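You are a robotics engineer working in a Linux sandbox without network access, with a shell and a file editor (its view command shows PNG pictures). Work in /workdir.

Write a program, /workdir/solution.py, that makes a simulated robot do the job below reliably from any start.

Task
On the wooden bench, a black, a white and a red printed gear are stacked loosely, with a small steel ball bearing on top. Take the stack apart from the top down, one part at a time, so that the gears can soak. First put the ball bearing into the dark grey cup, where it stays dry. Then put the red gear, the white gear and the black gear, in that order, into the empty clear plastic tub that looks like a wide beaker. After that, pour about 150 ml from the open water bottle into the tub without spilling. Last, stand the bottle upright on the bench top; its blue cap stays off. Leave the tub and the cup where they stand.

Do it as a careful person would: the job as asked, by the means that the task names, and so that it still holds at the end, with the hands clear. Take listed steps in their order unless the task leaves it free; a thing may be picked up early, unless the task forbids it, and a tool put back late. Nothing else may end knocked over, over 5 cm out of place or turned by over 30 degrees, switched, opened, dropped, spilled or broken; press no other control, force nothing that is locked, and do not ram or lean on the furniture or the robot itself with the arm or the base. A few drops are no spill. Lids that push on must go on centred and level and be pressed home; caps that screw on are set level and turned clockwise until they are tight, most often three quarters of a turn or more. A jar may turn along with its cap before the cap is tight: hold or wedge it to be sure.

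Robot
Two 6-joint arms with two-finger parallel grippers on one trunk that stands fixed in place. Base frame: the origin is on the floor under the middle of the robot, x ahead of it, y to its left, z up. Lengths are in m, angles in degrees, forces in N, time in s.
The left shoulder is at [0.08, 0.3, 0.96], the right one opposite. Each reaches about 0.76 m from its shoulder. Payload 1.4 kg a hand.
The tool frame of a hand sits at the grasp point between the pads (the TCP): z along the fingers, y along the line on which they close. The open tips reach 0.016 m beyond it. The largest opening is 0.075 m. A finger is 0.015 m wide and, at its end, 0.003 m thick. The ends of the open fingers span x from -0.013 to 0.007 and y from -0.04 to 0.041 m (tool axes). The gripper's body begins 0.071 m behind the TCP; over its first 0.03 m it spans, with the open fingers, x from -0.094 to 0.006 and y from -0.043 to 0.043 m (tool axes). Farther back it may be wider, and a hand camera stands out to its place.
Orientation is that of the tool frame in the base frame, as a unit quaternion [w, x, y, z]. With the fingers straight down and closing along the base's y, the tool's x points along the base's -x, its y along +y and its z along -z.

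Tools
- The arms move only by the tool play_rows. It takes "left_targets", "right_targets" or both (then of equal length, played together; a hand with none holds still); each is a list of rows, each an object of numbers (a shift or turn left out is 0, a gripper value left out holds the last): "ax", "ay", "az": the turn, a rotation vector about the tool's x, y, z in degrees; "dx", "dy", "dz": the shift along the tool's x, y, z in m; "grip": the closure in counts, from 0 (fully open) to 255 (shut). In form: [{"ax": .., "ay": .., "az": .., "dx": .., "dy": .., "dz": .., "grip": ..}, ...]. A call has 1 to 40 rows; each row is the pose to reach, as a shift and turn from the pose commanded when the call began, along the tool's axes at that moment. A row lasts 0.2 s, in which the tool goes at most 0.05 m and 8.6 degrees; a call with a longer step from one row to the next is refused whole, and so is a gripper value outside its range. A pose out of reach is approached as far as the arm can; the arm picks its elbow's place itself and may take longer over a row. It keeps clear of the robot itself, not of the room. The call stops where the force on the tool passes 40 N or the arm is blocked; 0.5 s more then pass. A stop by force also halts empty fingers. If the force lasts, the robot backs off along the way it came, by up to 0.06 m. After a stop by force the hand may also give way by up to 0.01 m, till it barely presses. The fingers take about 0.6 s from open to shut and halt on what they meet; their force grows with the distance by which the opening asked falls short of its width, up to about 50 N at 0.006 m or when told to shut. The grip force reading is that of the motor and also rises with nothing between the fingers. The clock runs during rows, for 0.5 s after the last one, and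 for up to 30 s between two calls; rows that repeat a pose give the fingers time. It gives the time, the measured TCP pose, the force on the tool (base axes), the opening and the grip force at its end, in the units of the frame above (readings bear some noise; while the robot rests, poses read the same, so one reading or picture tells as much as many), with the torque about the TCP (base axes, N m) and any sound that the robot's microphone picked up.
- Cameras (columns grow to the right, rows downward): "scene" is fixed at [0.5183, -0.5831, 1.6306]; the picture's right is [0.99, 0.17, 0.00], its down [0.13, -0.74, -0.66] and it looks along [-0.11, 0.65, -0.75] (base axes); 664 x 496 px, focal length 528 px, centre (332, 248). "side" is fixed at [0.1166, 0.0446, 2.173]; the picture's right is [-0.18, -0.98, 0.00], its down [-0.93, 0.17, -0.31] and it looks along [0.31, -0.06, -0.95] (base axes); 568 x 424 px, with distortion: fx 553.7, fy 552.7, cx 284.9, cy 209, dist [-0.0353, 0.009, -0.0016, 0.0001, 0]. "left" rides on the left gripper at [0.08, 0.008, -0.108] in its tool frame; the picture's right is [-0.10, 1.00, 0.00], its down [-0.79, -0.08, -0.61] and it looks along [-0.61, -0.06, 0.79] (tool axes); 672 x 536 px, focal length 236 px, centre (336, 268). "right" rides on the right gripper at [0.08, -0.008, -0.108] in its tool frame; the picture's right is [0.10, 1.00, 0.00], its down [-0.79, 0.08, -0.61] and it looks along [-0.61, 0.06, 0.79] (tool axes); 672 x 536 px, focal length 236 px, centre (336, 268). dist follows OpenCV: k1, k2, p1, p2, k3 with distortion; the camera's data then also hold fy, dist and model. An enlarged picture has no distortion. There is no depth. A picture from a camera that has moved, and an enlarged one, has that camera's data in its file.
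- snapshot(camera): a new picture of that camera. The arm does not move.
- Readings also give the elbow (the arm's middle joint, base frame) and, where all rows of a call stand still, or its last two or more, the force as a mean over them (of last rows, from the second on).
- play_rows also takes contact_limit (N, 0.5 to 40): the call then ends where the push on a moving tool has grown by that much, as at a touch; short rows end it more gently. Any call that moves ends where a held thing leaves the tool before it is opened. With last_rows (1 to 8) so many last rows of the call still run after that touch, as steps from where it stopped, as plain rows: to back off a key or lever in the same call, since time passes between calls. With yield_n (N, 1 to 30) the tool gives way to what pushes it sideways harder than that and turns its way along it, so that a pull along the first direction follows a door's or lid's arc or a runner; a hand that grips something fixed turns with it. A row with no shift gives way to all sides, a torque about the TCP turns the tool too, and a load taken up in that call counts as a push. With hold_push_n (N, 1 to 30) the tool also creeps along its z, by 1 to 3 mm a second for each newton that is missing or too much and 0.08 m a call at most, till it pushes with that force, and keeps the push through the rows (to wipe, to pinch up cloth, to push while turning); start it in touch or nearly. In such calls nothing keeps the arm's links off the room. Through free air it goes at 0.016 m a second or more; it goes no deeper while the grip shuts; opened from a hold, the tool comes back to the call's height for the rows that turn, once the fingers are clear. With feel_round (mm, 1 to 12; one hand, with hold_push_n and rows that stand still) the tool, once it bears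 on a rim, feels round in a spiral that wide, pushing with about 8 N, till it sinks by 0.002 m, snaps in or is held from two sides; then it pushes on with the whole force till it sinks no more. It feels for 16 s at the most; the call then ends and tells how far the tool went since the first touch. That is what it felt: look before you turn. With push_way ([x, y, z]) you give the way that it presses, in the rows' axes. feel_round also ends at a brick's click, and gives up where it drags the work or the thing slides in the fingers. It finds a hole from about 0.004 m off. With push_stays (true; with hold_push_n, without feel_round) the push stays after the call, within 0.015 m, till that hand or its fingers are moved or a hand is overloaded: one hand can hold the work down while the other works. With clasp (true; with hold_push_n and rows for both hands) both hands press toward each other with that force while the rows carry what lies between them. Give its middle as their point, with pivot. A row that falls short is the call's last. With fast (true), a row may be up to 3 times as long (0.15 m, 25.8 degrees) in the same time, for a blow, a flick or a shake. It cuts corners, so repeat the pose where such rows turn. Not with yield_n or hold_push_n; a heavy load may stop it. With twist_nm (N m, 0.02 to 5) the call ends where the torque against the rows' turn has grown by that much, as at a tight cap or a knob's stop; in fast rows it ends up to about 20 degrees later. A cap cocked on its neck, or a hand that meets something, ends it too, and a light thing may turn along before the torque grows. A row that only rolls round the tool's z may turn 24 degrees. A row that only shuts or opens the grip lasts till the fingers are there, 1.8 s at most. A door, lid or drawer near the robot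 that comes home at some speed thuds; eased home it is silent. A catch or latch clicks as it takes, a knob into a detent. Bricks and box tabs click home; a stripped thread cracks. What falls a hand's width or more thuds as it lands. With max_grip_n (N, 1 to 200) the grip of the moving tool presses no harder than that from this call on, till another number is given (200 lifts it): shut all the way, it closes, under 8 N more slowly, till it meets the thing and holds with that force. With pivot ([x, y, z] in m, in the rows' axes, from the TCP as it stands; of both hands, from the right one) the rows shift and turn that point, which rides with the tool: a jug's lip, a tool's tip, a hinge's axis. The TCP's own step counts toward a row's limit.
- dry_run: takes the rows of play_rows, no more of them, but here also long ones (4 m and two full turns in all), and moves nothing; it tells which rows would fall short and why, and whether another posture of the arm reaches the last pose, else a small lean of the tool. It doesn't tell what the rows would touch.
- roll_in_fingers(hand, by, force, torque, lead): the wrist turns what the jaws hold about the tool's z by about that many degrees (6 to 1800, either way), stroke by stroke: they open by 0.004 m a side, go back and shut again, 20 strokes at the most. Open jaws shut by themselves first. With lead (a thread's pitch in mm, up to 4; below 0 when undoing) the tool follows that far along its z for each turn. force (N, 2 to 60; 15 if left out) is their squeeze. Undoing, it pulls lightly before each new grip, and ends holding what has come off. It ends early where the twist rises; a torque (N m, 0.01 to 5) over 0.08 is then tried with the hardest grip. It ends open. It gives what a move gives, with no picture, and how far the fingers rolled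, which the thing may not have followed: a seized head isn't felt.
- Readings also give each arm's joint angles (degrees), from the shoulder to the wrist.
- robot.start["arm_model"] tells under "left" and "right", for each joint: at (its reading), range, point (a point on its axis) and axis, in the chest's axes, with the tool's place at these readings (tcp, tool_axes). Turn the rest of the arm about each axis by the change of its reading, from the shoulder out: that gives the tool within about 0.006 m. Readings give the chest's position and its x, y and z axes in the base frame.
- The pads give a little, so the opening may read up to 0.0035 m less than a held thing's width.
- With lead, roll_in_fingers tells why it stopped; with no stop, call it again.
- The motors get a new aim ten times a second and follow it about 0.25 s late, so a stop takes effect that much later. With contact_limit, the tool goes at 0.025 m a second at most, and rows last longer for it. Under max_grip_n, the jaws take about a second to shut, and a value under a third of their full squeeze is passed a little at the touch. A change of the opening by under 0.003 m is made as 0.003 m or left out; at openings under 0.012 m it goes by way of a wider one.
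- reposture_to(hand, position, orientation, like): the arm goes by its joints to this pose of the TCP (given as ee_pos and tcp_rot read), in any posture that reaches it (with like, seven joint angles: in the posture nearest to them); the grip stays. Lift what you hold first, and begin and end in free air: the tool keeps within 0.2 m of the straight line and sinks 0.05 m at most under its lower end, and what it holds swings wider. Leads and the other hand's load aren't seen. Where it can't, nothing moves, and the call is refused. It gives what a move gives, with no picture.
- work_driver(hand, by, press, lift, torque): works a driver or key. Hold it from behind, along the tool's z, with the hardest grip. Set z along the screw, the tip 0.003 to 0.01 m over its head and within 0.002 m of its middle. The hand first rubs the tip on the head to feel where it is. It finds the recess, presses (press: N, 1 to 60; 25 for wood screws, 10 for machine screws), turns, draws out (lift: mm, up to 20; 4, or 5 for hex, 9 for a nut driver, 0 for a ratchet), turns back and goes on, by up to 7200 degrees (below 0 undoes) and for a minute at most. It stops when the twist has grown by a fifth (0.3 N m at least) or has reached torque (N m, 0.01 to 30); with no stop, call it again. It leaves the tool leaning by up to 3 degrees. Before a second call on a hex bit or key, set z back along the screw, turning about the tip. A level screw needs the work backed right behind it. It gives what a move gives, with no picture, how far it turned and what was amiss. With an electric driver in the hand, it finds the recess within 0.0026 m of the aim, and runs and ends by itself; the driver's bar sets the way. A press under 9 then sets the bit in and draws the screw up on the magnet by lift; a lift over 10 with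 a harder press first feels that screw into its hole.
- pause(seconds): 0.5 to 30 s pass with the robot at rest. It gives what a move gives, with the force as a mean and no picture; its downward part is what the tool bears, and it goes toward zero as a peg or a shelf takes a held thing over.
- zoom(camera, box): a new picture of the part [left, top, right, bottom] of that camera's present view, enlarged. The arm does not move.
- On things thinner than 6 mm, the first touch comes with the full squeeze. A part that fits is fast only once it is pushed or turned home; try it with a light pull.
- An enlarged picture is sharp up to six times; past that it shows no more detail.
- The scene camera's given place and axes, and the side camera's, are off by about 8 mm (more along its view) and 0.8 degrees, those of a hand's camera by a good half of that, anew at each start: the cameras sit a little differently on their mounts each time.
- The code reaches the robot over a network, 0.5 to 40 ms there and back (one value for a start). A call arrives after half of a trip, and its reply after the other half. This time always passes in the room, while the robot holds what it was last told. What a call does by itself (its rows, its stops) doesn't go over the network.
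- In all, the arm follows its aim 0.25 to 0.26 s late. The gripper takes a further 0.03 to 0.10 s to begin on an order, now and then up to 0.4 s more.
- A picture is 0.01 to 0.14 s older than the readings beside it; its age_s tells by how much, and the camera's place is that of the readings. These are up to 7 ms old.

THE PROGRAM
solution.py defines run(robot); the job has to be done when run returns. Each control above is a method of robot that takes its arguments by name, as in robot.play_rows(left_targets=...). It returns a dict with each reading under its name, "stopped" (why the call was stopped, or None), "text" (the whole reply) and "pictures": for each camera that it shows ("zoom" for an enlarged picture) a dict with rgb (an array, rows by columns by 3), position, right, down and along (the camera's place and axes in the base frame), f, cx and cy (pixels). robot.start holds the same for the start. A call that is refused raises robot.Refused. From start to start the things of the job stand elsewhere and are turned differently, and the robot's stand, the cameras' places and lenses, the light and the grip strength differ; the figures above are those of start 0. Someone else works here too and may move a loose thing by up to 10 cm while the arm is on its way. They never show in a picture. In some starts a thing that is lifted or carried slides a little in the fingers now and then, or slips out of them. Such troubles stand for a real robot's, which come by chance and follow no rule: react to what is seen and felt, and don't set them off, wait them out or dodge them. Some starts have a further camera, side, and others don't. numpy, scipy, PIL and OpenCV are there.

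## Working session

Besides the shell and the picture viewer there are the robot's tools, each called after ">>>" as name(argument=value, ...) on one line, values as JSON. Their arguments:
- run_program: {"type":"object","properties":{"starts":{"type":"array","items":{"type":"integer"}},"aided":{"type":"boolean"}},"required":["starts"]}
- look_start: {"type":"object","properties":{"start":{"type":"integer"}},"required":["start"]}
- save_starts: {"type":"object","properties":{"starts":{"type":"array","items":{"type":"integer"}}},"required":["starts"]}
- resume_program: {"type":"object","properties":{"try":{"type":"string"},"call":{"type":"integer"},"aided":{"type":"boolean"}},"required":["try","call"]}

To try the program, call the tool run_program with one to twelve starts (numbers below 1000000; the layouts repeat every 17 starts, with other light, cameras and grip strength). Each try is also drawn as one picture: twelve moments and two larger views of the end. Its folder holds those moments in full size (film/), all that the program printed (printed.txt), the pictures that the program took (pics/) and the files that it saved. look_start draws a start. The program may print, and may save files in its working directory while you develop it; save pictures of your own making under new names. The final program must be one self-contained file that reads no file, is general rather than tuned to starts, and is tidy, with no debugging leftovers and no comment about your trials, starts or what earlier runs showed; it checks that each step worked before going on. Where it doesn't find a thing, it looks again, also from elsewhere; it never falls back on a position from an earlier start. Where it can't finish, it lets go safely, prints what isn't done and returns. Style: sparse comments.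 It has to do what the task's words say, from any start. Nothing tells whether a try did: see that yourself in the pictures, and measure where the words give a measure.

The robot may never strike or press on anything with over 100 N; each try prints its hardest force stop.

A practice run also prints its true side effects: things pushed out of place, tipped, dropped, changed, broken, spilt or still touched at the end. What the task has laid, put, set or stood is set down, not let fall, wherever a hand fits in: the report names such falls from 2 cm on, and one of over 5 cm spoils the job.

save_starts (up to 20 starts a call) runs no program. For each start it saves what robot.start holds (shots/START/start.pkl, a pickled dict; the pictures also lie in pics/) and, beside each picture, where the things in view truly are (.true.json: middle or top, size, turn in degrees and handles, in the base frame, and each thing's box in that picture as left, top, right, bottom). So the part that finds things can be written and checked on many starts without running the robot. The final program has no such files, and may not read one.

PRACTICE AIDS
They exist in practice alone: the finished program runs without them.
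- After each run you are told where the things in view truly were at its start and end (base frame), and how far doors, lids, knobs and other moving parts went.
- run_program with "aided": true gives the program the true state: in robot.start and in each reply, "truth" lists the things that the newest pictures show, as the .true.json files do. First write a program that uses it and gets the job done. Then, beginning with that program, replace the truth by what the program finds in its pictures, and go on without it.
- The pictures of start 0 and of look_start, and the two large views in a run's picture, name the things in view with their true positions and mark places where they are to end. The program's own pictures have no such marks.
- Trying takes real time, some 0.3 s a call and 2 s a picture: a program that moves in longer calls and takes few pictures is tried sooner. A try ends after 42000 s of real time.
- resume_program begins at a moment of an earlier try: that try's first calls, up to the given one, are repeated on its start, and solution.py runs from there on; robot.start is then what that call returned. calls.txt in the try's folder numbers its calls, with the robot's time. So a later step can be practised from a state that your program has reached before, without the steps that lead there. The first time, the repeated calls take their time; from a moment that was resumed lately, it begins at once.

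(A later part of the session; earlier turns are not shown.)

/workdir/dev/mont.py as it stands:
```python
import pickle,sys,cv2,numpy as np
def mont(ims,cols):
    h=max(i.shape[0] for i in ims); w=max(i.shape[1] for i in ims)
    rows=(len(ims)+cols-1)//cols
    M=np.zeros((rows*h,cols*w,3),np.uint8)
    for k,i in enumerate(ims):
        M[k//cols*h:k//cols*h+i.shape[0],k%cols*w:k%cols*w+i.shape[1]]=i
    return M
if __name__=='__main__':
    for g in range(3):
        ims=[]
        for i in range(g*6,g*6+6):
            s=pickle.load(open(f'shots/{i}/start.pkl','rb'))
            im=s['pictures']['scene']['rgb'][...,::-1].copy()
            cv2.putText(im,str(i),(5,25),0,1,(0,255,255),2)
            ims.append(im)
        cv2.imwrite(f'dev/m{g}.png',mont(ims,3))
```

View /workdir/dev/m0.png

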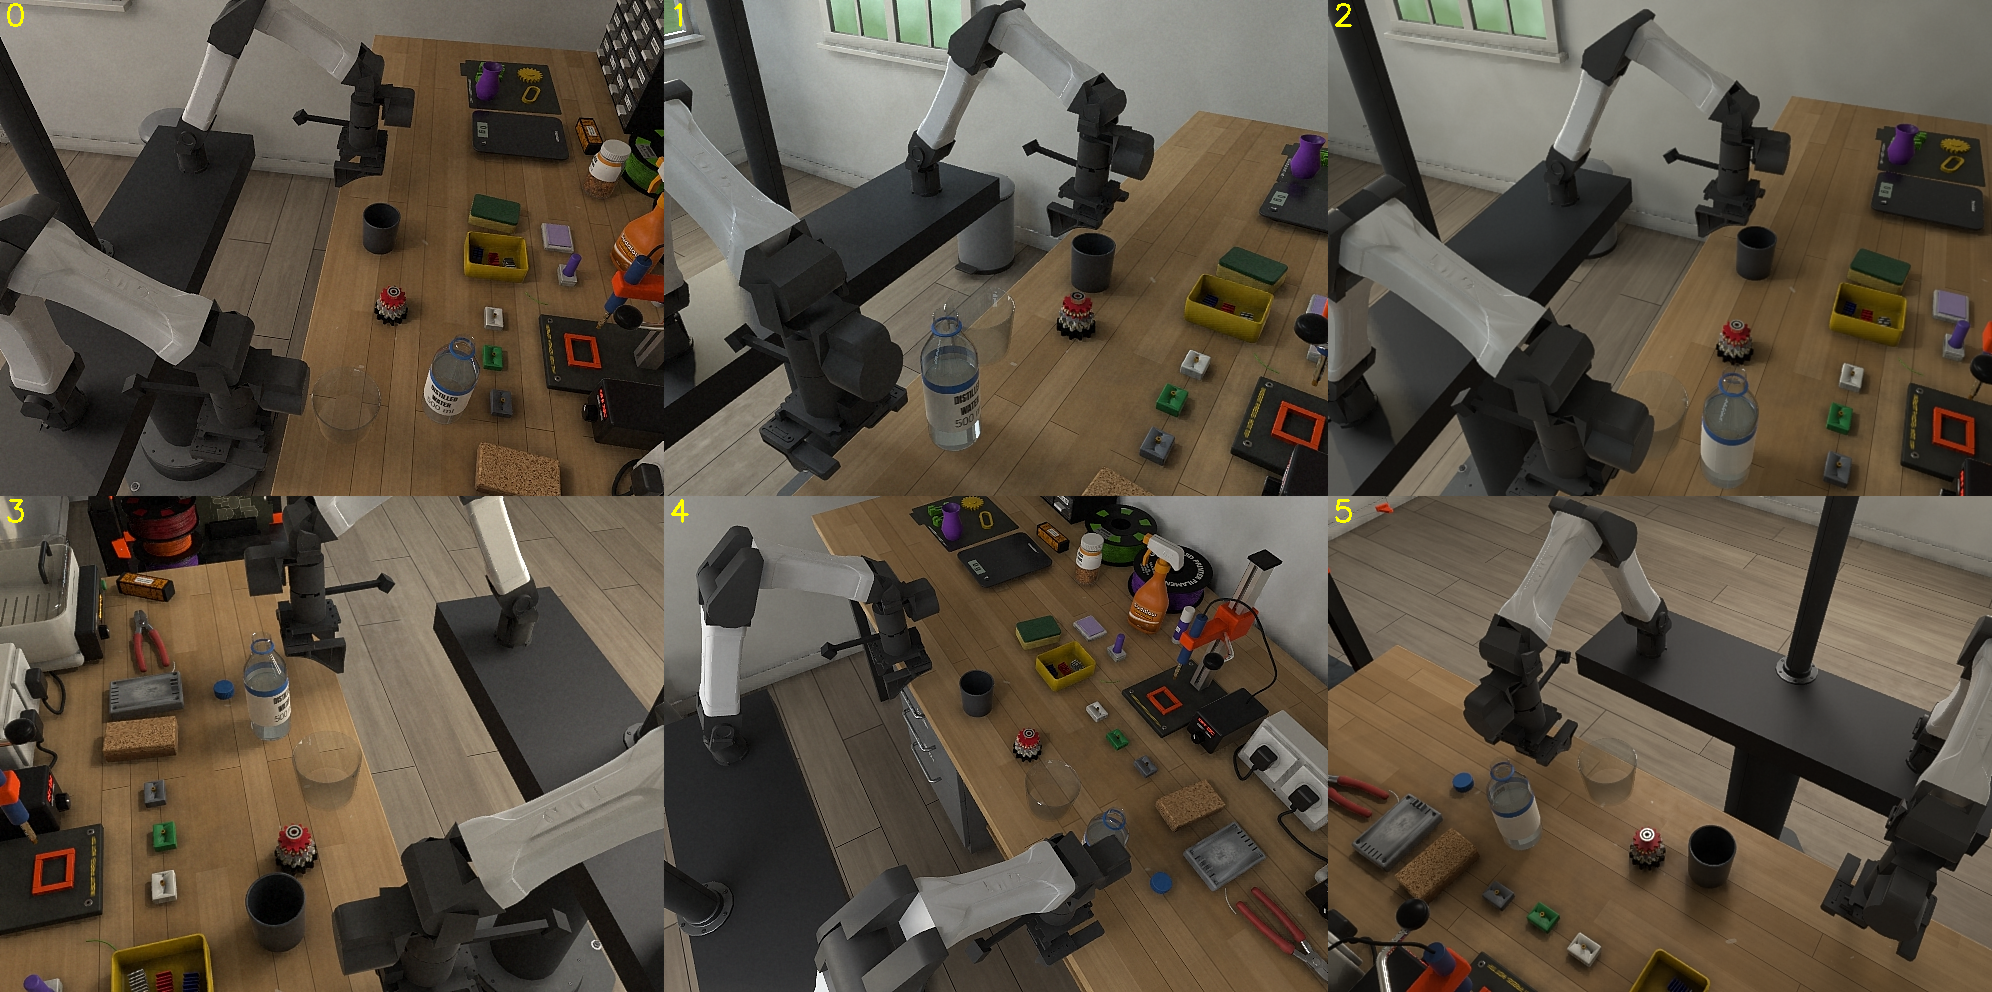

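View /workdir/dev/m1.png

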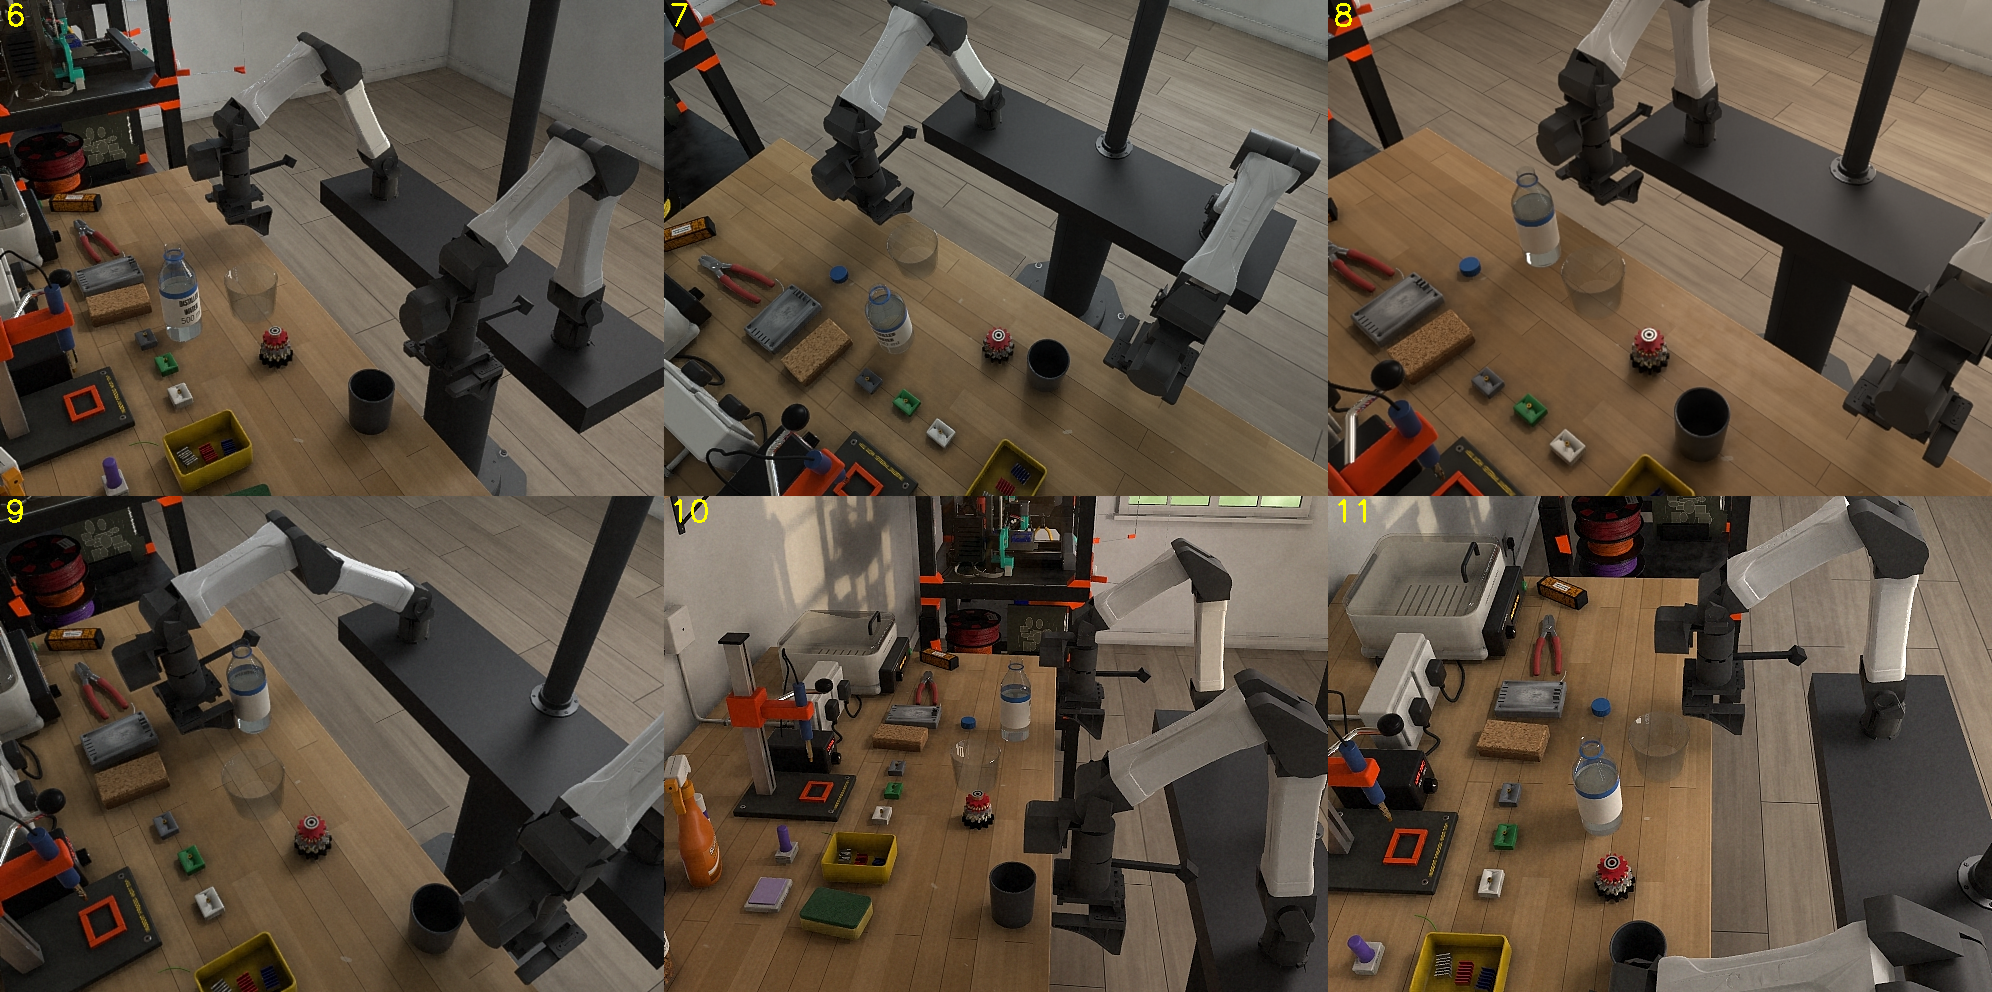

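```bash
cd /workdir; cat > solution.py <<'E'
import numpy as np, time, pickle
from scipy.spatial.transform import Rotation as Ro
def proj(c,p):
    d=np.array(p)-c['position']; z=d@c['along']
    return c['cx']+c['f']*(d@c['right'])/z, c['cy']+c['f']*(d@c['down'])/z
def run(robot):
    s=robot.start
    T={t['name']:t for t in s['truth']}
    print(s['truth'])
    c=s['pictures']['scene']
    def z(p,w):
        u,v=proj(c,p)
        r=robot.zoom(camera='scene',box=[int(u-w),int(v-w*0.75),int(u+w),int(v+w*0.75)])
        print(r['text']); print({k:(v if k!='rgb' else v.shape) for k,v in r['pictures']['zoom'].items()}, list(r))
    z(T['white printed gear']['centre'],50)
    z(T['clear soak tub']['centre'],60)
    z(T['distilled water bottle']['centre'],90)
    z(T['grey bead cup']['centre'],56)
    z(np.array(s['right_ee_pos'])+[0,0,0.06],90)
    z(np.array(s['left_ee_pos'])+[0,0,0.06],110)
    r=robot.play_rows(right_targets=[{'dz':-0.02*k} for k in range(1,6)])
    print(r['text']); print(list(r), list(r['pictures']))
    r=robot.snapshot(camera='right')
    print(r['text']); print(list(r), list(r['pictures']))
    r=robot.dry_run(right_targets=[{'dx':-0.05*k} for k in range(1,8)])
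    print(r['text']); print({k:v for k,v in r.items() if k not in('text',)})
    r=robot.pause(seconds=1)
    print(r['text']); print(list(r))
    r=robot.zoom(camera='right',box=[200,200,470,400])
    print({k:(v if k!='rgb' else v.shape) for k,v in r['pictures']['zoom'].items()}, list(r))
E
```

```text
(no output)
```

>>> run_program(starts=[11], aided=true)

```text
start 11: the program crashed; ended at 0 s after 4 calls; force stops 0; side effects: none; picture: runs/002_start11/film.png
truly, at the start (base frame, m): ball bearing middle [0.49, 0.02, 0.907], turned -90.0 degrees; grey bead cup middle [0.443, 0.147, 0.888], turned 87.0 degrees; red printed gear middle [0.49, 0.02, 0.894], turned -90.0 degrees; clear soak tub middle [0.437, -0.21, 0.888], turned 78.0 degrees; white printed gear middle [0.49, 0.02, 0.874], turned -90.0 degrees; black printed gear middle [0.49, 0.02, 0.857], turned -90.0 degrees; distilled water bottle middle [0.521, -0.091, 0.944], turned -5.0 degrees; finishing bench top top [0.63, 0.16, 0.85], turned -90.0 degrees; lid middle [0.55, -0.33, 0.858], turned -90.0 degrees; support scrap middle [0.645, 0.173, 0.86], turned -97.0 degrees; sponge middle [0.68, 0.29, 0.866]; yellow scrap tray middle [0.675, 0.165, 0.87], turned 0.0 degrees; support scrap middle [0.675, 0.165, 0.86], turned -88.0 degrees; tools drawer middle [0.573, 0.41, 0.652], slid to 0.0 (shut 0.0, open 0.38); support scrap middle [0.705, 0.157, 0.86], turned -79.0 degrees; kitchen scale tare button middle [0.664, 0.525, 0.869], slid to -0.0 (shut 0.0, open 0.002)
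truly, at the end (base frame, m): ball bearing middle [0.49, 0.02, 0.907], turned -90.0 degrees; grey bead cup middle [0.443, 0.147, 0.888], turned 87.0 degrees; red printed gear middle [0.49, 0.02, 0.894], turned -90.0 degrees; clear soak tub middle [0.437, -0.21, 0.888], turned 78.0 degrees; white printed gear middle [0.49, 0.02, 0.874], turned -90.0 degrees; black printed gear middle [0.49, 0.02, 0.857], turned -90.0 degrees; distilled water bottle middle [0.521, -0.091, 0.944], turned -5.0 degrees; finishing bench top top [0.63, 0.16, 0.85], turned -90.0 degrees; lid middle [0.55, -0.33, 0.858], turned -90.0 degrees; support scrap middle [0.645, 0.173, 0.86], turned -97.0 degrees; sponge middle [0.68, 0.29, 0.866]; yellow scrap tray middle [0.675, 0.165, 0.87], turned 0.0 degrees; support scrap middle [0.675, 0.165, 0.86], turned -88.0 degrees; tools drawer middle [0.573, 0.41, 0.652], slid to 0.0 (shut 0.0, open 0.38); support scrap middle [0.705, 0.157, 0.86], turned -79.0 degrees; kitchen scale tare button middle [0.664, 0.525, 0.869], slid to -0.0 (shut 0.0, open 0.002)
truly, parts that move: tools drawer slides from 0 (shut) to 380 (open) mm: 0 at the start, 0 to 0 on the way, 0 at the end; kitchen scale tare button slides from 0 (shut) to 2 (open) mm: -0 at the start, -0 to -0 on the way, -0 at the end
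: [0.028, 0.018, 0.013], 'yaw': -88.0, 'tilt': 0, 'foot_top_z': [0.854, 0.867]}, {'name': 'tools drawer', 'centre': [0.573, 0.41, 0.652], 'handles': [[0.357, 0.41, 0.682]], 'moves': 'slides', 'axis': [-1.0, 0.0, 0.0], 'now': 0.0, 'shut_open': [0.0, 0.38]}, {'name': 'support scrap', 'centre': [0.705, 0.157, 0.86], 'size': [0.028, 0.018, 0.013], 'yaw': -79.0, 'tilt': 0, 'foot_top_z': [0.854, 0.867]}, {'name': 'kitchen scale tare button', 'centre': [0.664, 0.525, 0.869], 'handles': [[0.664, 0.525, 0.871]], 'moves': 'slides', 'axis': [0.0, 0.0, -1.0], 'now': -0.0, 'shut_open': [0.0, 0.002]}]
6.61 times; it has an f, cx and cy of its own
{'position': array([0.3893, 0.4784, 1.6891]), 'right': array([-0.9984, -0.0569,  0.    ]), 'down': array([-0.043 ,  0.7555, -0.6537]), 'along': array([ 0.0372, -0.6527, -0.7567]), 'f': 4348.9, 'cx': 689.1, 'cy': -608.4, 'age_s': 0.098, 'rgb': (496, 664, 3)} ['stopped', 'text', '6.61 times; it has an f, cx and cy of its own', 'truth', 'pictures']
5.51 times; it has an f, cx and cy of its own
{'position': array([0.3893, 0.4784, 1.6891]), 'right': array([-0.9984, -0.0569,  0.    ]), 'down': array([-0.043 ,  0.7555, -0.6537]), 'along': array([ 0.0372, -0.6527, -0.7567]), 'f': 3624.1, 'cx': 365.1, 'cy': 248.0, 'age_s': 0.084, 'rgb': (496, 664, 3)} ['stopped', 'text', '5.51 times; it has an f, cx and cy of its own', 'truth', 'pictures']
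3.67 times; it has an f, cx and cy of its own
{'position': array([0.3893, 0.4784, 1.6891]), 'right': array([-0.9984, -0.0569,  0.    ]), 'down': array([-0.043 ,  0.7555, -0.6537]), 'along': array([ 0.0372, -0.6527, -0.7567]), 'f': 2416.0, 'cx': 589.2, 'cy': 117.6, 'age_s': 0.081, 'rgb': (496, 664, 3)} ['stopped', 'text', '3.67 times; it has an f, cx and cy of its own', 'truth', 'pictures']
Traceback (most recent call last):
  File "solution.py", line 18, in run
    z(T['grey bead cup']['centre'],56)
    ~^^^^^^^^^^^^^^^^^^^^^^^^^^^^^^^^^
  File "solution.py", line 13, in z
    r=robot.zoom(camera='scene',box=[int(u-w),int(v-w*0.75),int(u+w),int(v+w*0.75)])
Refused: 506 is not a number from 0 to 496
```

```bash
cd /workdir; python3 - <<'E'
s=open('solution.py').read()
s=s.replace("        r=robot.zoom(camera='scene',box=[int(u-w)","        u=np.clip(u,w,664-w); v=np.clip(v,w*.75,496-w*.75)\n        r=robot.zoom(camera='scene',box=[int(u-w)")
s=s.replace("    print(s['truth'])\n","")
s=s.replace("        print(r['text']); print({k:(v if k!='rgb' else v.shape) for k,v in r['pictures']['zoom'].items()}, list(r))\n","")
open('solution.py','w').write(s)
E
ls runs/002_start11 runs/002_start11/*/; cat runs/002_start11/calls.txt
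```

```text
runs/002_start11:
calls.txt
film
film.png
pics
printed.txt
solution.py

runs/002_start11/film/:
00_0s.png
01_0s.png
02_0s.png
03_0s.png
04_0s.png
05_0s.png
06_0s.png
07_0s.png
08_0s.png
09_0s.png
10_0s.png
11_0s.png

runs/002_start11/pics/:
000_left.json
000_left.png
000_right.json
000_right.png
000_scene.json
000_scene.png
000_side.json
000_side.png
001_zoom.json
001_zoom.png
002_zoom.json
002_zoom.png
003_zoom.json
003_zoom.png
1 0.1 s zoom
2 0.1 s zoom
3 0.1 s zoom
```

>>> run_program(starts=[11], aided=true)

```text
start 11: the program ran to its end; ended at 3 s after 11 calls; force stops 0; side effects: none; picture: runs/003_start11/film.png
truly, at the start (base frame, m): ball bearing middle [0.49, 0.02, 0.907], turned -90.0 degrees; grey bead cup middle [0.443, 0.147, 0.888], turned 87.0 degrees; red printed gear middle [0.49, 0.02, 0.894], turned -90.0 degrees; clear soak tub middle [0.437, -0.21, 0.888], turned 78.0 degrees; white printed gear middle [0.49, 0.02, 0.874], turned -90.0 degrees; black printed gear middle [0.49, 0.02, 0.857], turned -90.0 degrees; distilled water bottle middle [0.521, -0.091, 0.944], turned -5.0 degrees; finishing bench top top [0.63, 0.16, 0.85], turned -90.0 degrees; lid middle [0.55, -0.33, 0.858], turned -90.0 degrees; support scrap middle [0.645, 0.173, 0.86], turned -97.0 degrees; sponge middle [0.68, 0.29, 0.866]; yellow scrap tray middle [0.675, 0.165, 0.87], turned 0.0 degrees; support scrap middle [0.675, 0.165, 0.86], turned -88.0 degrees; tools drawer middle [0.573, 0.41, 0.652], slid to 0.0 (shut 0.0, open 0.38); support scrap middle [0.705, 0.157, 0.86], turned -79.0 degrees; kitchen scale tare button middle [0.664, 0.525, 0.869], slid to -0.0 (shut 0.0, open 0.002)
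truly, at the end (base frame, m): ball bearing middle [0.49, 0.02, 0.907], turned -90.0 degrees; grey bead cup middle [0.443, 0.147, 0.888], turned 87.0 degrees; red printed gear middle [0.49, 0.02, 0.894], turned -90.0 degrees; clear soak tub middle [0.437, -0.21, 0.888], turned 78.0 degrees; white printed gear middle [0.49, 0.02, 0.874], turned -90.0 degrees; black printed gear middle [0.49, 0.02, 0.857], turned -90.0 degrees; distilled water bottle middle [0.521, -0.091, 0.944], turned -5.0 degrees; finishing bench top top [0.63, 0.16, 0.85], turned -90.0 degrees; lid middle [0.55, -0.33, 0.858], turned -90.0 degrees; support scrap middle [0.645, 0.173, 0.86], turned -97.0 degrees; sponge middle [0.68, 0.29, 0.866]; yellow scrap tray middle [0.675, 0.165, 0.87], turned 0.0 degrees; support scrap middle [0.675, 0.165, 0.86], turned -88.0 degrees; tools drawer middle [0.573, 0.41, 0.652], slid to 0.0 (shut 0.0, open 0.38); support scrap middle [0.705, 0.157, 0.86], turned -79.0 degrees; kitchen scale tare button middle [0.664, 0.525, 0.869], slid to -0.0 (shut 0.0, open 0.002)
truly, parts that move: tools drawer slides from 0 (shut) to 380 (open) mm: 0 at the start, 0 to 0 on the way, 0 at the end; kitchen scale tare button slides from 0 (shut) to 2 (open) mm: -0 at the start, -0 to -0 on the way, -0 at the end
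 [0.68, 0.29, 0.866], 'corners': [[0.729, 0.312, 0.853], [0.641, 0.327, 0.853], [0.631, 0.268, 0.867], [0.719, 0.253, 0.879]], 'top_z': 0.882}, {'name': 'yellow scrap tray', 'centre': [0.675, 0.165, 0.87], 'size': [0.11, 0.085, 0.04], 'yaw': 0.0, 'tilt': 0, 'foot_top_z': [0.85, 0.89]}, {'name': 'support scrap', 'centre': [0.675, 0.165, 0.86], 'size': [0.028, 0.018, 0.013], 'yaw': -88.0, 'tilt': 0, 'foot_top_z': [0.854, 0.867]}, {'name': 'tools drawer', 'centre': [0.573, 0.41, 0.652], 'handles': [[0.357, 0.41, 0.682]], 'moves': 'slides', 'axis': [-1.0, 0.0, 0.0], 'now': 0.0, 'shut_open': [0.0, 0.38]}, {'name': 'support scrap', 'centre': [0.705, 0.157, 0.86], 'size': [0.028, 0.018, 0.013], 'yaw': -79.0, 'tilt': 0, 'foot_top_z': [0.854, 0.867]}, {'name': 'kitchen scale tare button', 'centre': [0.664, 0.525, 0.869], 'handles': [[0.664, 0.525, 0.871]], 'moves': 'slides', 'axis': [0.0, 0.0, -1.0], 'now': -0.0, 'shut_open': [0.0, 0.002]}], 'pictures': {}}
clock: 3.2
left_ee_pos: [0.3912, 0.2973, 0.887]
left_tcp_rot: [-0.014, 0.006, 1.0, -0.004]
left_ft_force: [1.2, 0.0, -1.0]
left_mean force: [0.14, -0.1, -0.4]
left_ft_torque: [0.02, 0.02, 0.0]
left_gripper_width: 0.075
left_grasp_force: 0.1
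left_joint angles: [0.3, 26.9, 0.0, 92.8, 61.8, 89.5, -0.4]
left_elbow: [0.2, 0.299, 1.195]
right_ee_pos: [0.3046, -0.2997, 0.9802]
right_tcp_rot: [-0.004, -0.001, 1.0, 0.004]
right_ft_force: [0.6, 0.5, -1.5]
right_mean force: [-0.05, -0.08, -2.04]
right_ft_torque: [-0.01, 0.0, 0.02]
right_gripper_width: 0.075
right_grasp_force: 0.1
right_joint angles: [-0.2, 4.0, 0.0, 100.4, 76.0, 89.6, -0.2]
right_elbow: [0.0981, -0.3, 1.223]
chest position: [-0.0, 0.0001, 0.9599]
chest axes: [[1.0, 0.0, 0.0], [0.0, 1.0, 0.0], [0.0, 0.0, 1.0]]
['stopped', 'text', 'clock', 'left_ee_pos', 'left_tcp_rot', 'left_ft_force', 'left_mean force', 'left_ft_torque', 'left_gripper_width', 'left_grasp_force', 'left_joint angles', 'left_elbow', 'right_ee_pos', 'right_tcp_rot', 'right_ft_force', 'right_mean force', 'right_ft_torque', 'right_gripper_width', 'right_grasp_force', 'right_joint angles', 'right_elbow', 'chest position', 'chest axes', 'truth', 'pictures']
{'position': array([ 0.2277, -0.31  ,  1.0889]), 'right': array([-0.0995,  0.995 ,  0.0076]), 'down': array([0.7918, 0.0745, 0.6061]), 'along': array([ 0.6026,  0.0663, -0.7953]), 'f': 587.1, 'cx': 338.5, 'cy': 188.4, 'age_s': 0.095, 'rgb': (536, 672, 3)} ['stopped', 'text', '2.49 times; it has an f, cx and cy of its own', 'truth', 'pictures']
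```

```bash
cd /workdir; ls runs/003_start11/pics; cut -c1-400 runs/003_start11/printed.txt | grep -v '^left\|^chest' | head -50; cat > dev/m.py <<'E'
import sys,cv2,numpy as np,glob
sys.path.insert(0,'/workdir/dev')
from mont import mont
# usage: m.py out cols scale files...
out,cols,sc=sys.argv[1],int(sys.argv[2]),float(sys.argv[3])
ims=[]
for f in sys.argv[4:]:
    im=cv2.imread(f)
    if sc!=1: im=cv2.resize(im,None,fx=sc,fy=sc,interpolation=cv2.INTER_AREA)
    cv2.putText(im,f.split('/')[-1][:-4],(3,14),0,0.5,(0,255,255),1)
    ims.append(im)
cv2.imwrite(out,mont(ims,cols))
E
python3 dev/m.py dev/a.png 3 1 runs/003_start11/pics/00[1-6]_zoom.png
```

```text
000_left.json
000_left.png
000_right.json
000_right.png
000_scene.json
000_scene.png
000_side.json
000_side.png
001_zoom.json
001_zoom.png
002_zoom.json
002_zoom.png
003_zoom.json
003_zoom.png
004_zoom.json
004_zoom.png
005_zoom.json
005_zoom.png
006_zoom.json
006_zoom.png
008_right.json
008_right.png
011_zoom.json
011_zoom.png
clock: 1.7
right_ee_pos: [0.3046, -0.2994, 0.9799]
right_tcp_rot: [-0.005, -0.001, 1.0, 0.004]
right_ft_force: [3.4, -0.3, -1.4]
right_ft_torque: [-0.03, -0.04, 0.04]
right_gripper_width: 0.075
right_grasp_force: 0.1
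right_joint angles: [-0.1, 4.1, 0.0, 100.4, 76.0, 89.6, -0.2]
right_elbow: [0.0988, -0.3001, 1.2229]
right joints allow a turn about the tool's z of: [120.0, -120.0]
['stopped', 'text', 'clock', 'left_ee_pos', 'left_tcp_rot', 'left_ft_force', 'left_ft_torque', 'left_gripper_width', 'left_grasp_force', 'left_joint angles', 'left_elbow', 'right_ee_pos', 'right_tcp_rot', 'right_ft_force', 'right_ft_torque', 'right_gripper_width', 'right_grasp_force', 'right_joint angles', 'right_elbow', "right joints allow a turn about the tool's z of", 'chest position', 'chest a
taken
['stopped', 'text', 'taken', 'truth', 'pictures'] ['right']
right hand would fall short: row 3, 4, 5, 6, 7 (row 3: joint 4 at its end (1 is at the shoulder); short by 0.015 m and 0.0 degrees; no clear posture reaches the last pose from here)
{'stopped': None, 'right hand would fall short': 'row 3, 4, 5, 6, 7 (row 3: joint 4 at its end (1 is at the shoulder); short by 0.015 m and 0.0 degrees; no clear posture reaches the last pose from here)', 'truth': [{'name': 'ball bearing', 'centre': [0.49, 0.02, 0.907], 'size': [0.022, 0.022, 0.007], 'yaw': -90.0, 'tilt': 0, 'foot_top_z': [0.904, 0.911]}, {'name': 'grey bead cup', 'centre': [0.443
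clock: 3.2
right_ee_pos: [0.3046, -0.2997, 0.9802]
right_tcp_rot: [-0.004, -0.001, 1.0, 0.004]
right_ft_force: [0.6, 0.5, -1.5]
right_mean force: [-0.05, -0.08, -2.04]
right_ft_torque: [-0.01, 0.0, 0.02]
right_gripper_width: 0.075
right_grasp_force: 0.1
right_joint angles: [-0.2, 4.0, 0.0, 100.4, 76.0, 89.6, -0.2]
right_elbow: [0.0981, -0.3, 1.223]
['stopped', 'text', 'clock', 'left_ee_pos', 'left_tcp_rot', 'left_ft_force', 'left_mean force', 'left_ft_torque', 'left_gripper_width', 'left_grasp_force', 'left_joint angles', 'left_elbow', 'right_ee_pos', 'right_tcp_rot', 'right_ft_force', 'right_mean force', 'right_ft_torque', 'right_gripper_width', 'right_grasp_force', 'right_joint angles', 'right_elbow', 'chest position', 'chest axes', 'truth
{'position': array([ 0.2277, -0.31  ,  1.0889]), 'right': array([-0.0995,  0.995 ,  0.0076]), 'down': array([0.7918, 0.0745, 0.6061]), 'along': array([ 0.6026,  0.0663, -0.7953]), 'f': 587.1, 'cx': 338.5, 'cy': 188.4, 'age_s': 0.095, 'rgb': (536, 672, 3)} ['stopped', 'text', '2.49 times; it has an f, cx and cy of its own', 'truth', 'pictures']
```

View /workdir/dev/a.png

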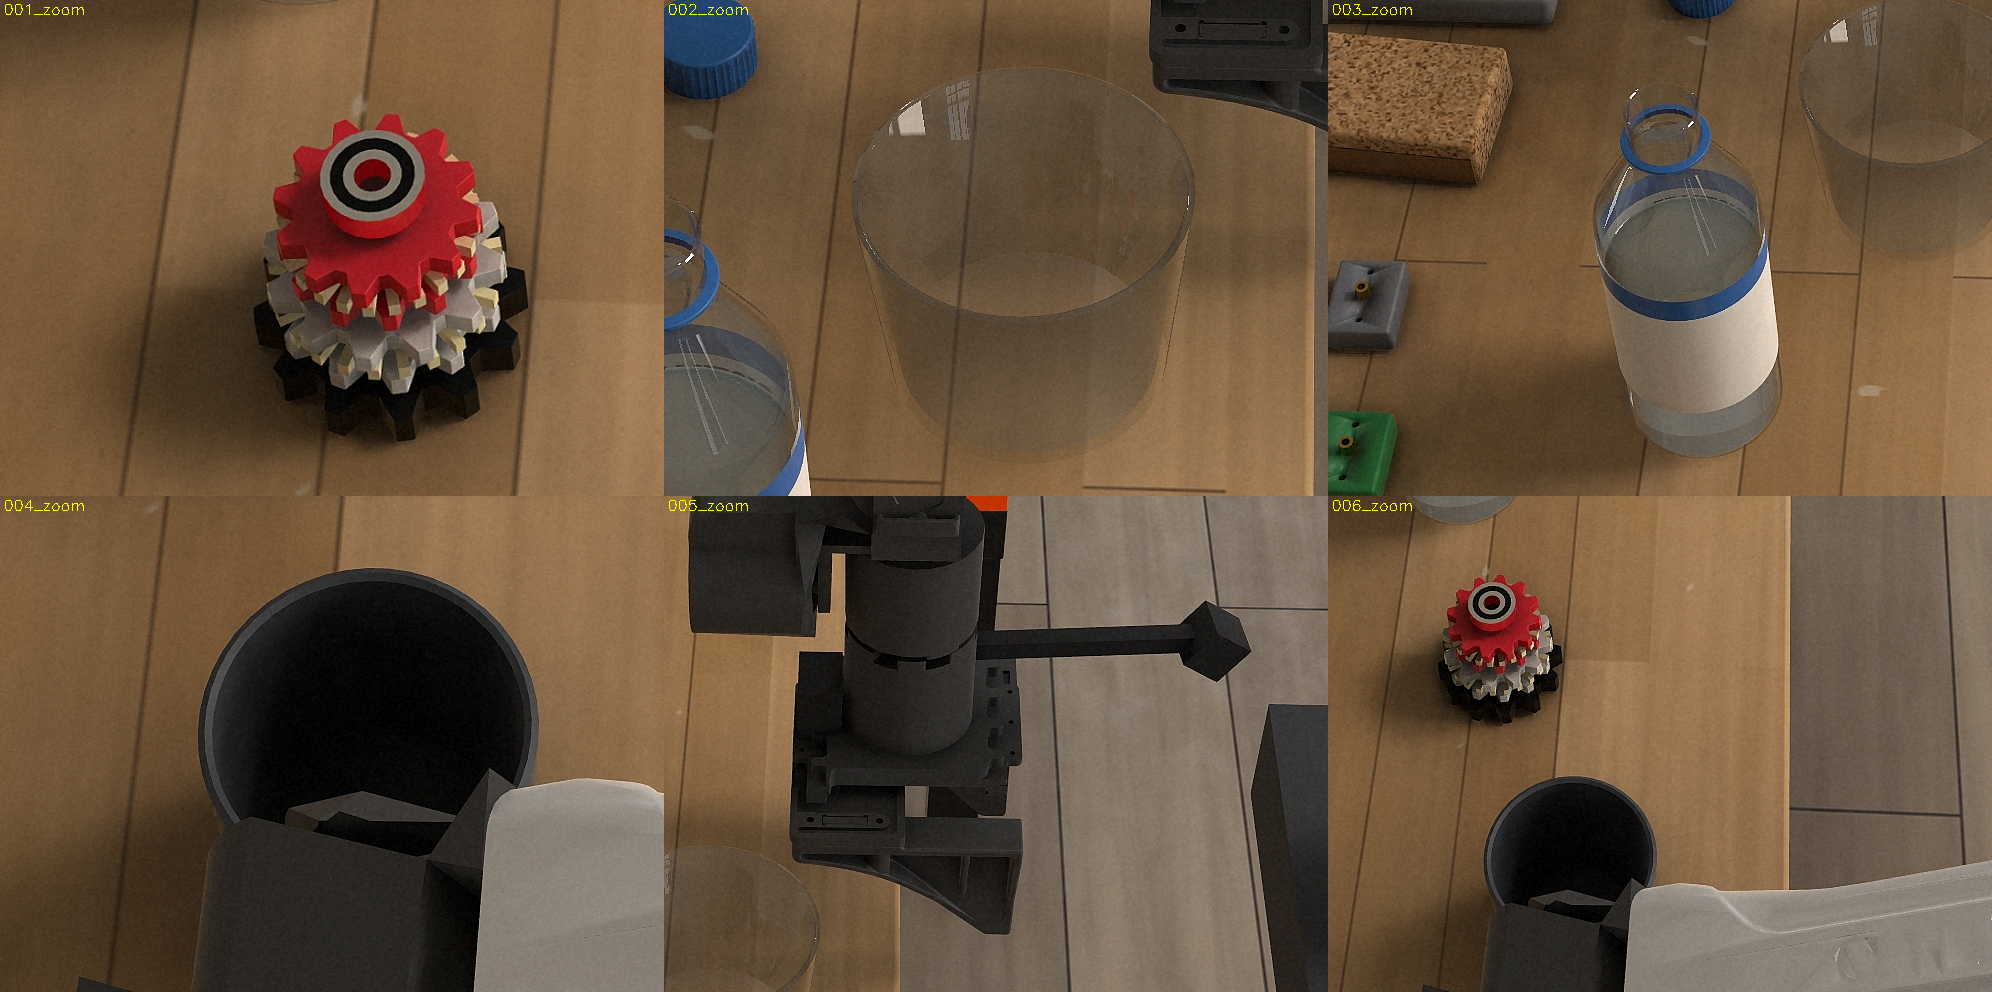

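```bash
cd /workdir; cat > dev/kin_check.py <<'E'
import pickle,numpy as np
from scipy.spatial.transform import Rotation as Ro
np.set_printoptions(precision=4,suppress=True)
for i in (0,9,11):
  s=pickle.load(open(f'shots/{i}/start.pkl','rb'))
  for h in ('left','right'):
    m=s['arm_model'][h]
    P=np.array(m['point']);A=np.array(m['axis']);at=np.array(m['at'])
    tcp=np.array(m['tcp']);R=np.array(m['tool_axes']).T
    q0=np.array([0,0,0,0,0,90,0.])
    P=P.copy();A=A.copy()
    for j in range(7):
        if not A[j].any(): continue
        r=Ro.from_rotvec(A[j]/np.linalg.norm(A[j])*np.radians(q0[j]-at[j])).as_matrix()
        P[j+1:]=(P[j+1:]-P[j])@r.T+P[j];A[j+1:]=A[j+1:]@r.T
        tcp=r@(tcp-P[j])+P[j];R=r@R
    print(i,h);print(np.c_[P,A][[0,1,3,4,5,6]]);print(tcp,R.T.ravel())
E
python3 dev/kin_check.py | head -34
```

```text
0 left
[[ 0.06    0.3    -0.0409  0.      0.     -1.    ]
 [ 0.08    0.3     0.     -0.0001  1.      0.    ]
 [ 0.08    0.3     0.264  -0.0001  1.      0.    ]
 [ 0.0199  0.3     0.509  -0.0001  1.      0.    ]
 [-0.0196  0.3     0.583  -1.     -0.0001 -0.0001]
 [ 0.0199  0.3     0.6183  0.0001  0.0001 -1.    ]]
[0.0639 0.3    0.7493] [ 1.      0.0002  0.0001 -0.0002  1.      0.0001 -0.0001 -0.0001  1.    ]
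0 right
[[ 0.06   -0.3    -0.0409  0.      0.      1.    ]
 [ 0.08   -0.3     0.     -0.      1.      0.    ]
 [ 0.08   -0.2999  0.264  -0.      1.     -0.    ]
 [ 0.0199 -0.2999  0.509  -0.      1.     -0.    ]
 [-0.0196 -0.3     0.5831  1.      0.      0.0002]
 [ 0.0199 -0.3     0.6183 -0.0001 -0.0001  1.    ]]
[ 0.0638 -0.3     0.7493] [ 1.     -0.0001  0.0001  0.      1.      0.     -0.0001 -0.0001  1.    ]
9 left
[[ 0.06    0.3    -0.0409  0.      0.     -1.    ]
 [ 0.08    0.2999  0.      0.0001  1.      0.    ]
 [ 0.08    0.3     0.264   0.0001  1.      0.    ]
 [ 0.0199  0.3     0.509   0.0001  1.     -0.    ]
 [-0.0196  0.3     0.583  -1.      0.0001  0.0001]
 [ 0.02    0.3     0.6183 -0.      0.0001 -1.    ]]
[0.064  0.3    0.7492] [ 1.     -0.0001 -0.      0.0001  1.      0.0001  0.     -0.0001  1.    ]
9 right
[[ 0.06   -0.3    -0.0409  0.      0.      1.    ]
 [ 0.08   -0.3     0.      0.0001  1.      0.    ]
 [ 0.08   -0.3     0.264   0.0001  1.      0.    ]
 [ 0.0201 -0.3     0.509   0.0001  1.      0.    ]
 [-0.0194 -0.3     0.583   1.     -0.0001  0.    ]
 [ 0.02   -0.3     0.6183 -0.0001  0.      1.    ]]
[ 0.0641 -0.3     0.7492] [ 1.      0.      0.0001 -0.      1.     -0.0001 -0.0001  0.      1.    ]
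11 left
[[ 0.06    0.3    -0.0409  0.      0.     -1.    ]
```

```bash
cd /workdir; cat > dev/p_base.py <<'E'
import numpy as np, time, pickle, cv2
from scipy.spatial.transform import Rotation as Ro
np.set_printoptions(precision=4,suppress=True,linewidth=200)
def Rx(a): return Ro.from_euler('x',a,degrees=True).as_matrix()
def Ry(a): return Ro.from_euler('y',a,degrees=True).as_matrix()
def Rz(a): return Ro.from_euler('z',a,degrees=True).as_matrix()
def q2R(q): return Ro.from_quat([q[1],q[2],q[3],q[0]]).as_matrix()
def R2q(R):
    q=Ro.from_matrix(R).as_quat(); return [float(q[3]),float(q[0]),float(q[1]),float(q[2])]
def toolR(yaw,tilt,roll=0): return Rz(yaw)@Ry(180-tilt)@Rz(roll)
LO=np.array([-148,-88,2,-88,-88,-118.]);HI=np.array([148,118,175,88,88,118.])
def ik(h,p,R):
    b=np.array([0.06,0.3 if h=='left' else -0.3,0.96])
    W=np.array(p)-R@[0.044,0,0.1663]-b
    a1=np.degrees(np.arctan2(W[1],W[0])); r=np.hypot(W[0],W[1])-0.02
    M=Rz(-a1)@R
    a5=-np.degrees(np.arcsin(M[1,2])); s=np.degrees(np.arctan2(M[0,2],M[2,2])); a6=np.degrees(np.arctan2(M[1,0],M[1,1]))
    if s<-60: s+=360
    x=r-0.074*np.sin(np.radians(s)); z=W[2]-0.074*np.cos(np.radians(s))
    c=(x*x+z*z-0.264**2-0.2522**2)/(2*0.264*0.2522)
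    if abs(c)>1: return None
    e=np.arccos(c); a2=np.degrees(np.arctan2(x,z)-np.arctan2(0.2522*np.sin(e),0.264+0.2522*np.cos(e))); a3=np.degrees(e)+13.76
    q=np.array([a1,a2,a3,s-a2-a3,a5,a6])
    return q
def ok(q,m=3): return q is not None and (q>LO+m).all() and (q<HI-m).all()
def like(h,q):
    s=-1 if h=='left' else 1
    return [float(v) for v in (s*q[0],q[1],0,q[2],q[3],90+s*q[4],s*q[5])]
def proj(c,p):
    d=np.array(p)-c['position']; z=d@c['along']
    return np.stack([c['cx']+c['f']*(d@c['right'])/z, c['cy']+c['f']*(d@c['down'])/z],-1)
class Bot:
    def __init__(s,robot):
        s.r=robot; s.last=robot.start; s.cams=dict(robot.start['pictures']); s.log=[]
        s.cmd={h:s.pose(h) for h in('left','right')}
        s.T={t['name']:t for t in robot.start.get('truth',[])}
    def pose(s,h): return np.array(s.last[h+'_ee_pos']),q2R(s.last[h+'_tcp_rot'])
    def go(s,h,p,R,grip=None,v=0.03,w=6,**kw):
        p=np.array(p,float); p0,R0=s.cmd[h]
        rv=Ro.from_matrix(R0.T@R).as_rotvec(degrees=True); d=R0.T@(p-p0)
        n=int(max(1,np.ceil(np.linalg.norm(d)/v),np.ceil(np.linalg.norm(rv)/w)))
        if n>40:
            s.go(h,(p+p0)/2,R0@Ro.from_rotvec(rv/2,degrees=True).as_matrix(),grip,v,w,**kw); return s.go(h,p,R,grip,v,w,**kw)
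        rows=[]
        for k in range(1,n+1):
            row=dict(zip(('dx','dy','dz','ax','ay','az'),map(float,np.r_[d,rv]*k/n)))
            if grip is not None: row['grip']=grip
            rows.append(row)
        s.last=s.r.play_rows(**{h+'_targets':rows},**kw); s.cmd[h]=(p,R)
        if s.last['stopped']: print('STOP',s.last['stopped']); s.cmd[h]=s.pose(h)
        return s.last
    def grip(s,h,g,**kw):
        s.last=s.r.play_rows(**{h+'_targets':[{'grip':g}]},**kw); return s.last
    def rep(s,h,p,R):
        q=ik(h,p,R)
        s.last=s.r.reposture_to(hand=h,position=[float(v) for v in p],orientation=R2q(R),like=like(h,q)); s.cmd[h]=(np.array(p,float),R)
    def err(s,h):
        p,R=s.pose(h); p0,R0=s.cmd[h]
        return 'err mm %s deg %s F %s'%(((p-p0)*1000).round(1),Ro.from_matrix(R@R0.T).as_rotvec(degrees=True).round(1),s.last[h+'_ft_force'])
    def snap(s,cam,tag=''):
        r=s.r.snapshot(camera=cam); s.cams[cam]=r['pictures'][cam]
        s.log.append(dict(tag=tag,cam=cam,pic=s.cams[cam],truth=r.get('truth'),read={k:v for k,v in s.last.items() if k not in('pictures','truth','text')}))
        return s.cams[cam]
    def zoom(s,cam,p,k,tag='',uv=None):
        c=s.cams[cam]; H,W=c['rgb'].shape[:2]; w,hh=W/k/2,H/k/2
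        u,v=proj(c,p) if uv is None else uv
        u=np.clip(u,w,W-w);v=np.clip(v,hh,H-hh)
        r=s.r.zoom(camera=cam,box=[int(u-w),int(v-hh),int(u+w),int(v+hh)])
        s.log.append(dict(tag=tag,cam=cam,pic=r['pictures']['zoom'],truth=r.get('truth'),read={k:v for k,v in s.last.items() if k not in('pictures','truth','text')}))
        return r['pictures']['zoom']
    def save(s): pickle.dump(s.log,open('log.pkl','wb'))
E
cat > dev/p2.py <<'E'
def run(robot):
    b=Bot(robot); c=b.cams['scene']
    for h in('left','right'):
        p,R=b.cmd[h]; b.go(h,p+[0,0,0.1],R); print(b.err(h))
    b.rep('right',[0.25,-0.5,1.05],toolR(-45,30)); print(b.err('right'))
    h='left'; p=np.array([0.5,0.1,1.12]); v=p-c['position']; v/=np.linalg.norm(v)
    for ax,sg in((1,1),(1,-1),(0,1),(0,-1),(2,-1)):
        best=None
        for t in range(0,360,5):
            a=np.cross(v,[0,0,1]);a/=np.linalg.norm(a); a=Ro.from_rotvec(v*np.radians(t)).apply(a)
            R=np.zeros((3,3)); R[:,ax]=v*sg; R[:,(ax+1)%3]=a; R[:,(ax+2)%3]=np.cross(v*sg,a)
            q=ik(h,p,R)
            if ok(q):
                m=min((q-LO).min(),(HI-q).min())
                if best is None or m>best[0]: best=(m,R,q)
        print(ax,sg,best and best[2])
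        if not best: continue
        R=best[1]
        try: b.rep(h,p,R)
        except robot.Refused as e: print(e); continue
        print(b.err(h), b.last['left_joint angles'])
        for g in (0,255):
            b.grip(h,g); b.zoom('scene',p+R@[-0.03,0,-0.06],3,f'{ax}{sg}g{g}'); print(b.last['left_gripper_width'],b.last['left_grasp_force'])
    for g in (0,60,120,180,255):
        b.grip(h,g); b.snap(h,f'g{g}'); print(g,b.last['left_gripper_width'],b.last['left_grasp_force'],b.last['clock'])
    b.save()
E
cat dev/p_base.py dev/p2.py > solution.py
```

```text
(no output)
```

>>> run_program(starts=[16])

```text
start 16: the program ran to its end; ended at 15 s after 24 calls; force stops 0; side effects: none; picture: runs/004_start16/film.png
truly, at the start (base frame, m): ball bearing middle [0.59, 0.02, 0.907], turned -90.0 degrees; grey bead cup middle [0.572, 0.107, 0.888], turned -173.0 degrees; red printed gear middle [0.59, 0.02, 0.894], turned -90.0 degrees; clear soak tub middle [0.518, -0.144, 0.888], turned 104.0 degrees; white printed gear middle [0.59, 0.02, 0.874], turned -90.0 degrees; black printed gear middle [0.59, 0.02, 0.857], turned -90.0 degrees; distilled water bottle middle [0.66, -0.24, 0.944], turned 102.0 degrees; finishing bench top top [0.73, 0.16, 0.85], turned -90.0 degrees; lid middle [0.65, -0.33, 0.858], turned -90.0 degrees; support scrap middle [0.745, 0.173, 0.86], turned -97.0 degrees; tools drawer middle [0.673, 0.41, 0.652], slid to 0.0 (shut 0.0, open 0.38); sponge middle [0.78, 0.29, 0.866]; grey printed cover plate middle [0.78, -0.345, 0.86], turned 0.0 degrees; sanding block middle [0.79, -0.24, 0.865], turned -5.0 degrees; yellow scrap tray middle [0.775, 0.165, 0.87], turned 0.0 degrees; support scrap middle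 [0.775, 0.165, 0.86], turned -88.0 degrees
truly, at the end (base frame, m): ball bearing middle [0.59, 0.02, 0.907], turned -90.0 degrees; grey bead cup middle [0.572, 0.107, 0.888], turned -173.0 degrees; red printed gear middle [0.59, 0.02, 0.894], turned -90.0 degrees; clear soak tub middle [0.518, -0.144, 0.888], turned 104.0 degrees; white printed gear middle [0.59, 0.02, 0.874], turned -90.0 degrees; black printed gear middle [0.59, 0.02, 0.857], turned -90.0 degrees; distilled water bottle middle [0.66, -0.24, 0.944], turned 102.0 degrees; finishing bench top top [0.73, 0.16, 0.85], turned -90.0 degrees; support scrap middle [0.745, 0.173, 0.86], turned -97.0 degrees; yellow scrap tray middle [0.775, 0.165, 0.87], turned 0.0 degrees; white printed block middle [0.77, 0.03, 0.857], turned -90.0 degrees; support scrap middle [0.775, 0.165, 0.86], turned -88.0 degrees; green printed block middle [0.765, -0.05, 0.857], turned -90.0 degrees; support scrap middle [0.805, 0.157, 0.86], turned -79.0 degrees; sponge middle [0.78, 0.29, 0.866]; green filament offcut middle [0.85, 0.09, 0.851], turned -30.0 degrees
truly, parts that move: tools drawer slides from 0 (shut) to 380 (open) mm: 0 at the start, 0 to 0 on the way, 0 at the end; kitchen scale tare button slides from 0 (shut) to 2 (open) mm: -0 at the start, -0 to -0 on the way, -0 at the end
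err mm [-1.5 -0.3 -7. ] deg [0.1 1.  0. ] F [-1.4, 1.4, -3.9]
err mm [-0.6 -0.5 -5.4] deg [-0.   0.7  0. ] F [-2.7, 0.5, -2.8]
err mm [ 0.6 -0.7 -0.7] deg [-0.1  0.4  0. ] F [2.2, -1.5, 3.9]
1 1 [-25.0685   1.1375  96.5248  17.1977 -12.2573 -44.3151]
err mm [2.  0.  1.9] deg [-0.2 -0.4 -0.3] F [-0.1, 0.4, 0.2] [24.8, 1.3, 0.0, 96.2, 16.8, 101.7, 44.1]
0.075 0.1
0.0 46.4
1 -1 None
0 1 [-34.7921   4.8672  93.6777  17.5693 -21.039   41.3219]
err mm [-0.7  1.8  0.7] deg [-0.3 -0.  -0. ] F [1.2, 1.2, 1.6] [34.5, 4.5, 0.0, 94.0, 17.5, 110.7, -41.2]
0.0748 0.0
0.0 41.6
0 -1 [ -36.558    17.2296  131.1647  -77.8045  -50.2159 -110.5358]
it found no way there; nothing moved
2 -1 None
0 0.0745 0.1 11.6
60 0.0575 0.1 12.5
120 0.0395 0.0 13.4
180 0.0226 0.1 14.3
255 0.0 45.3 15.2
```

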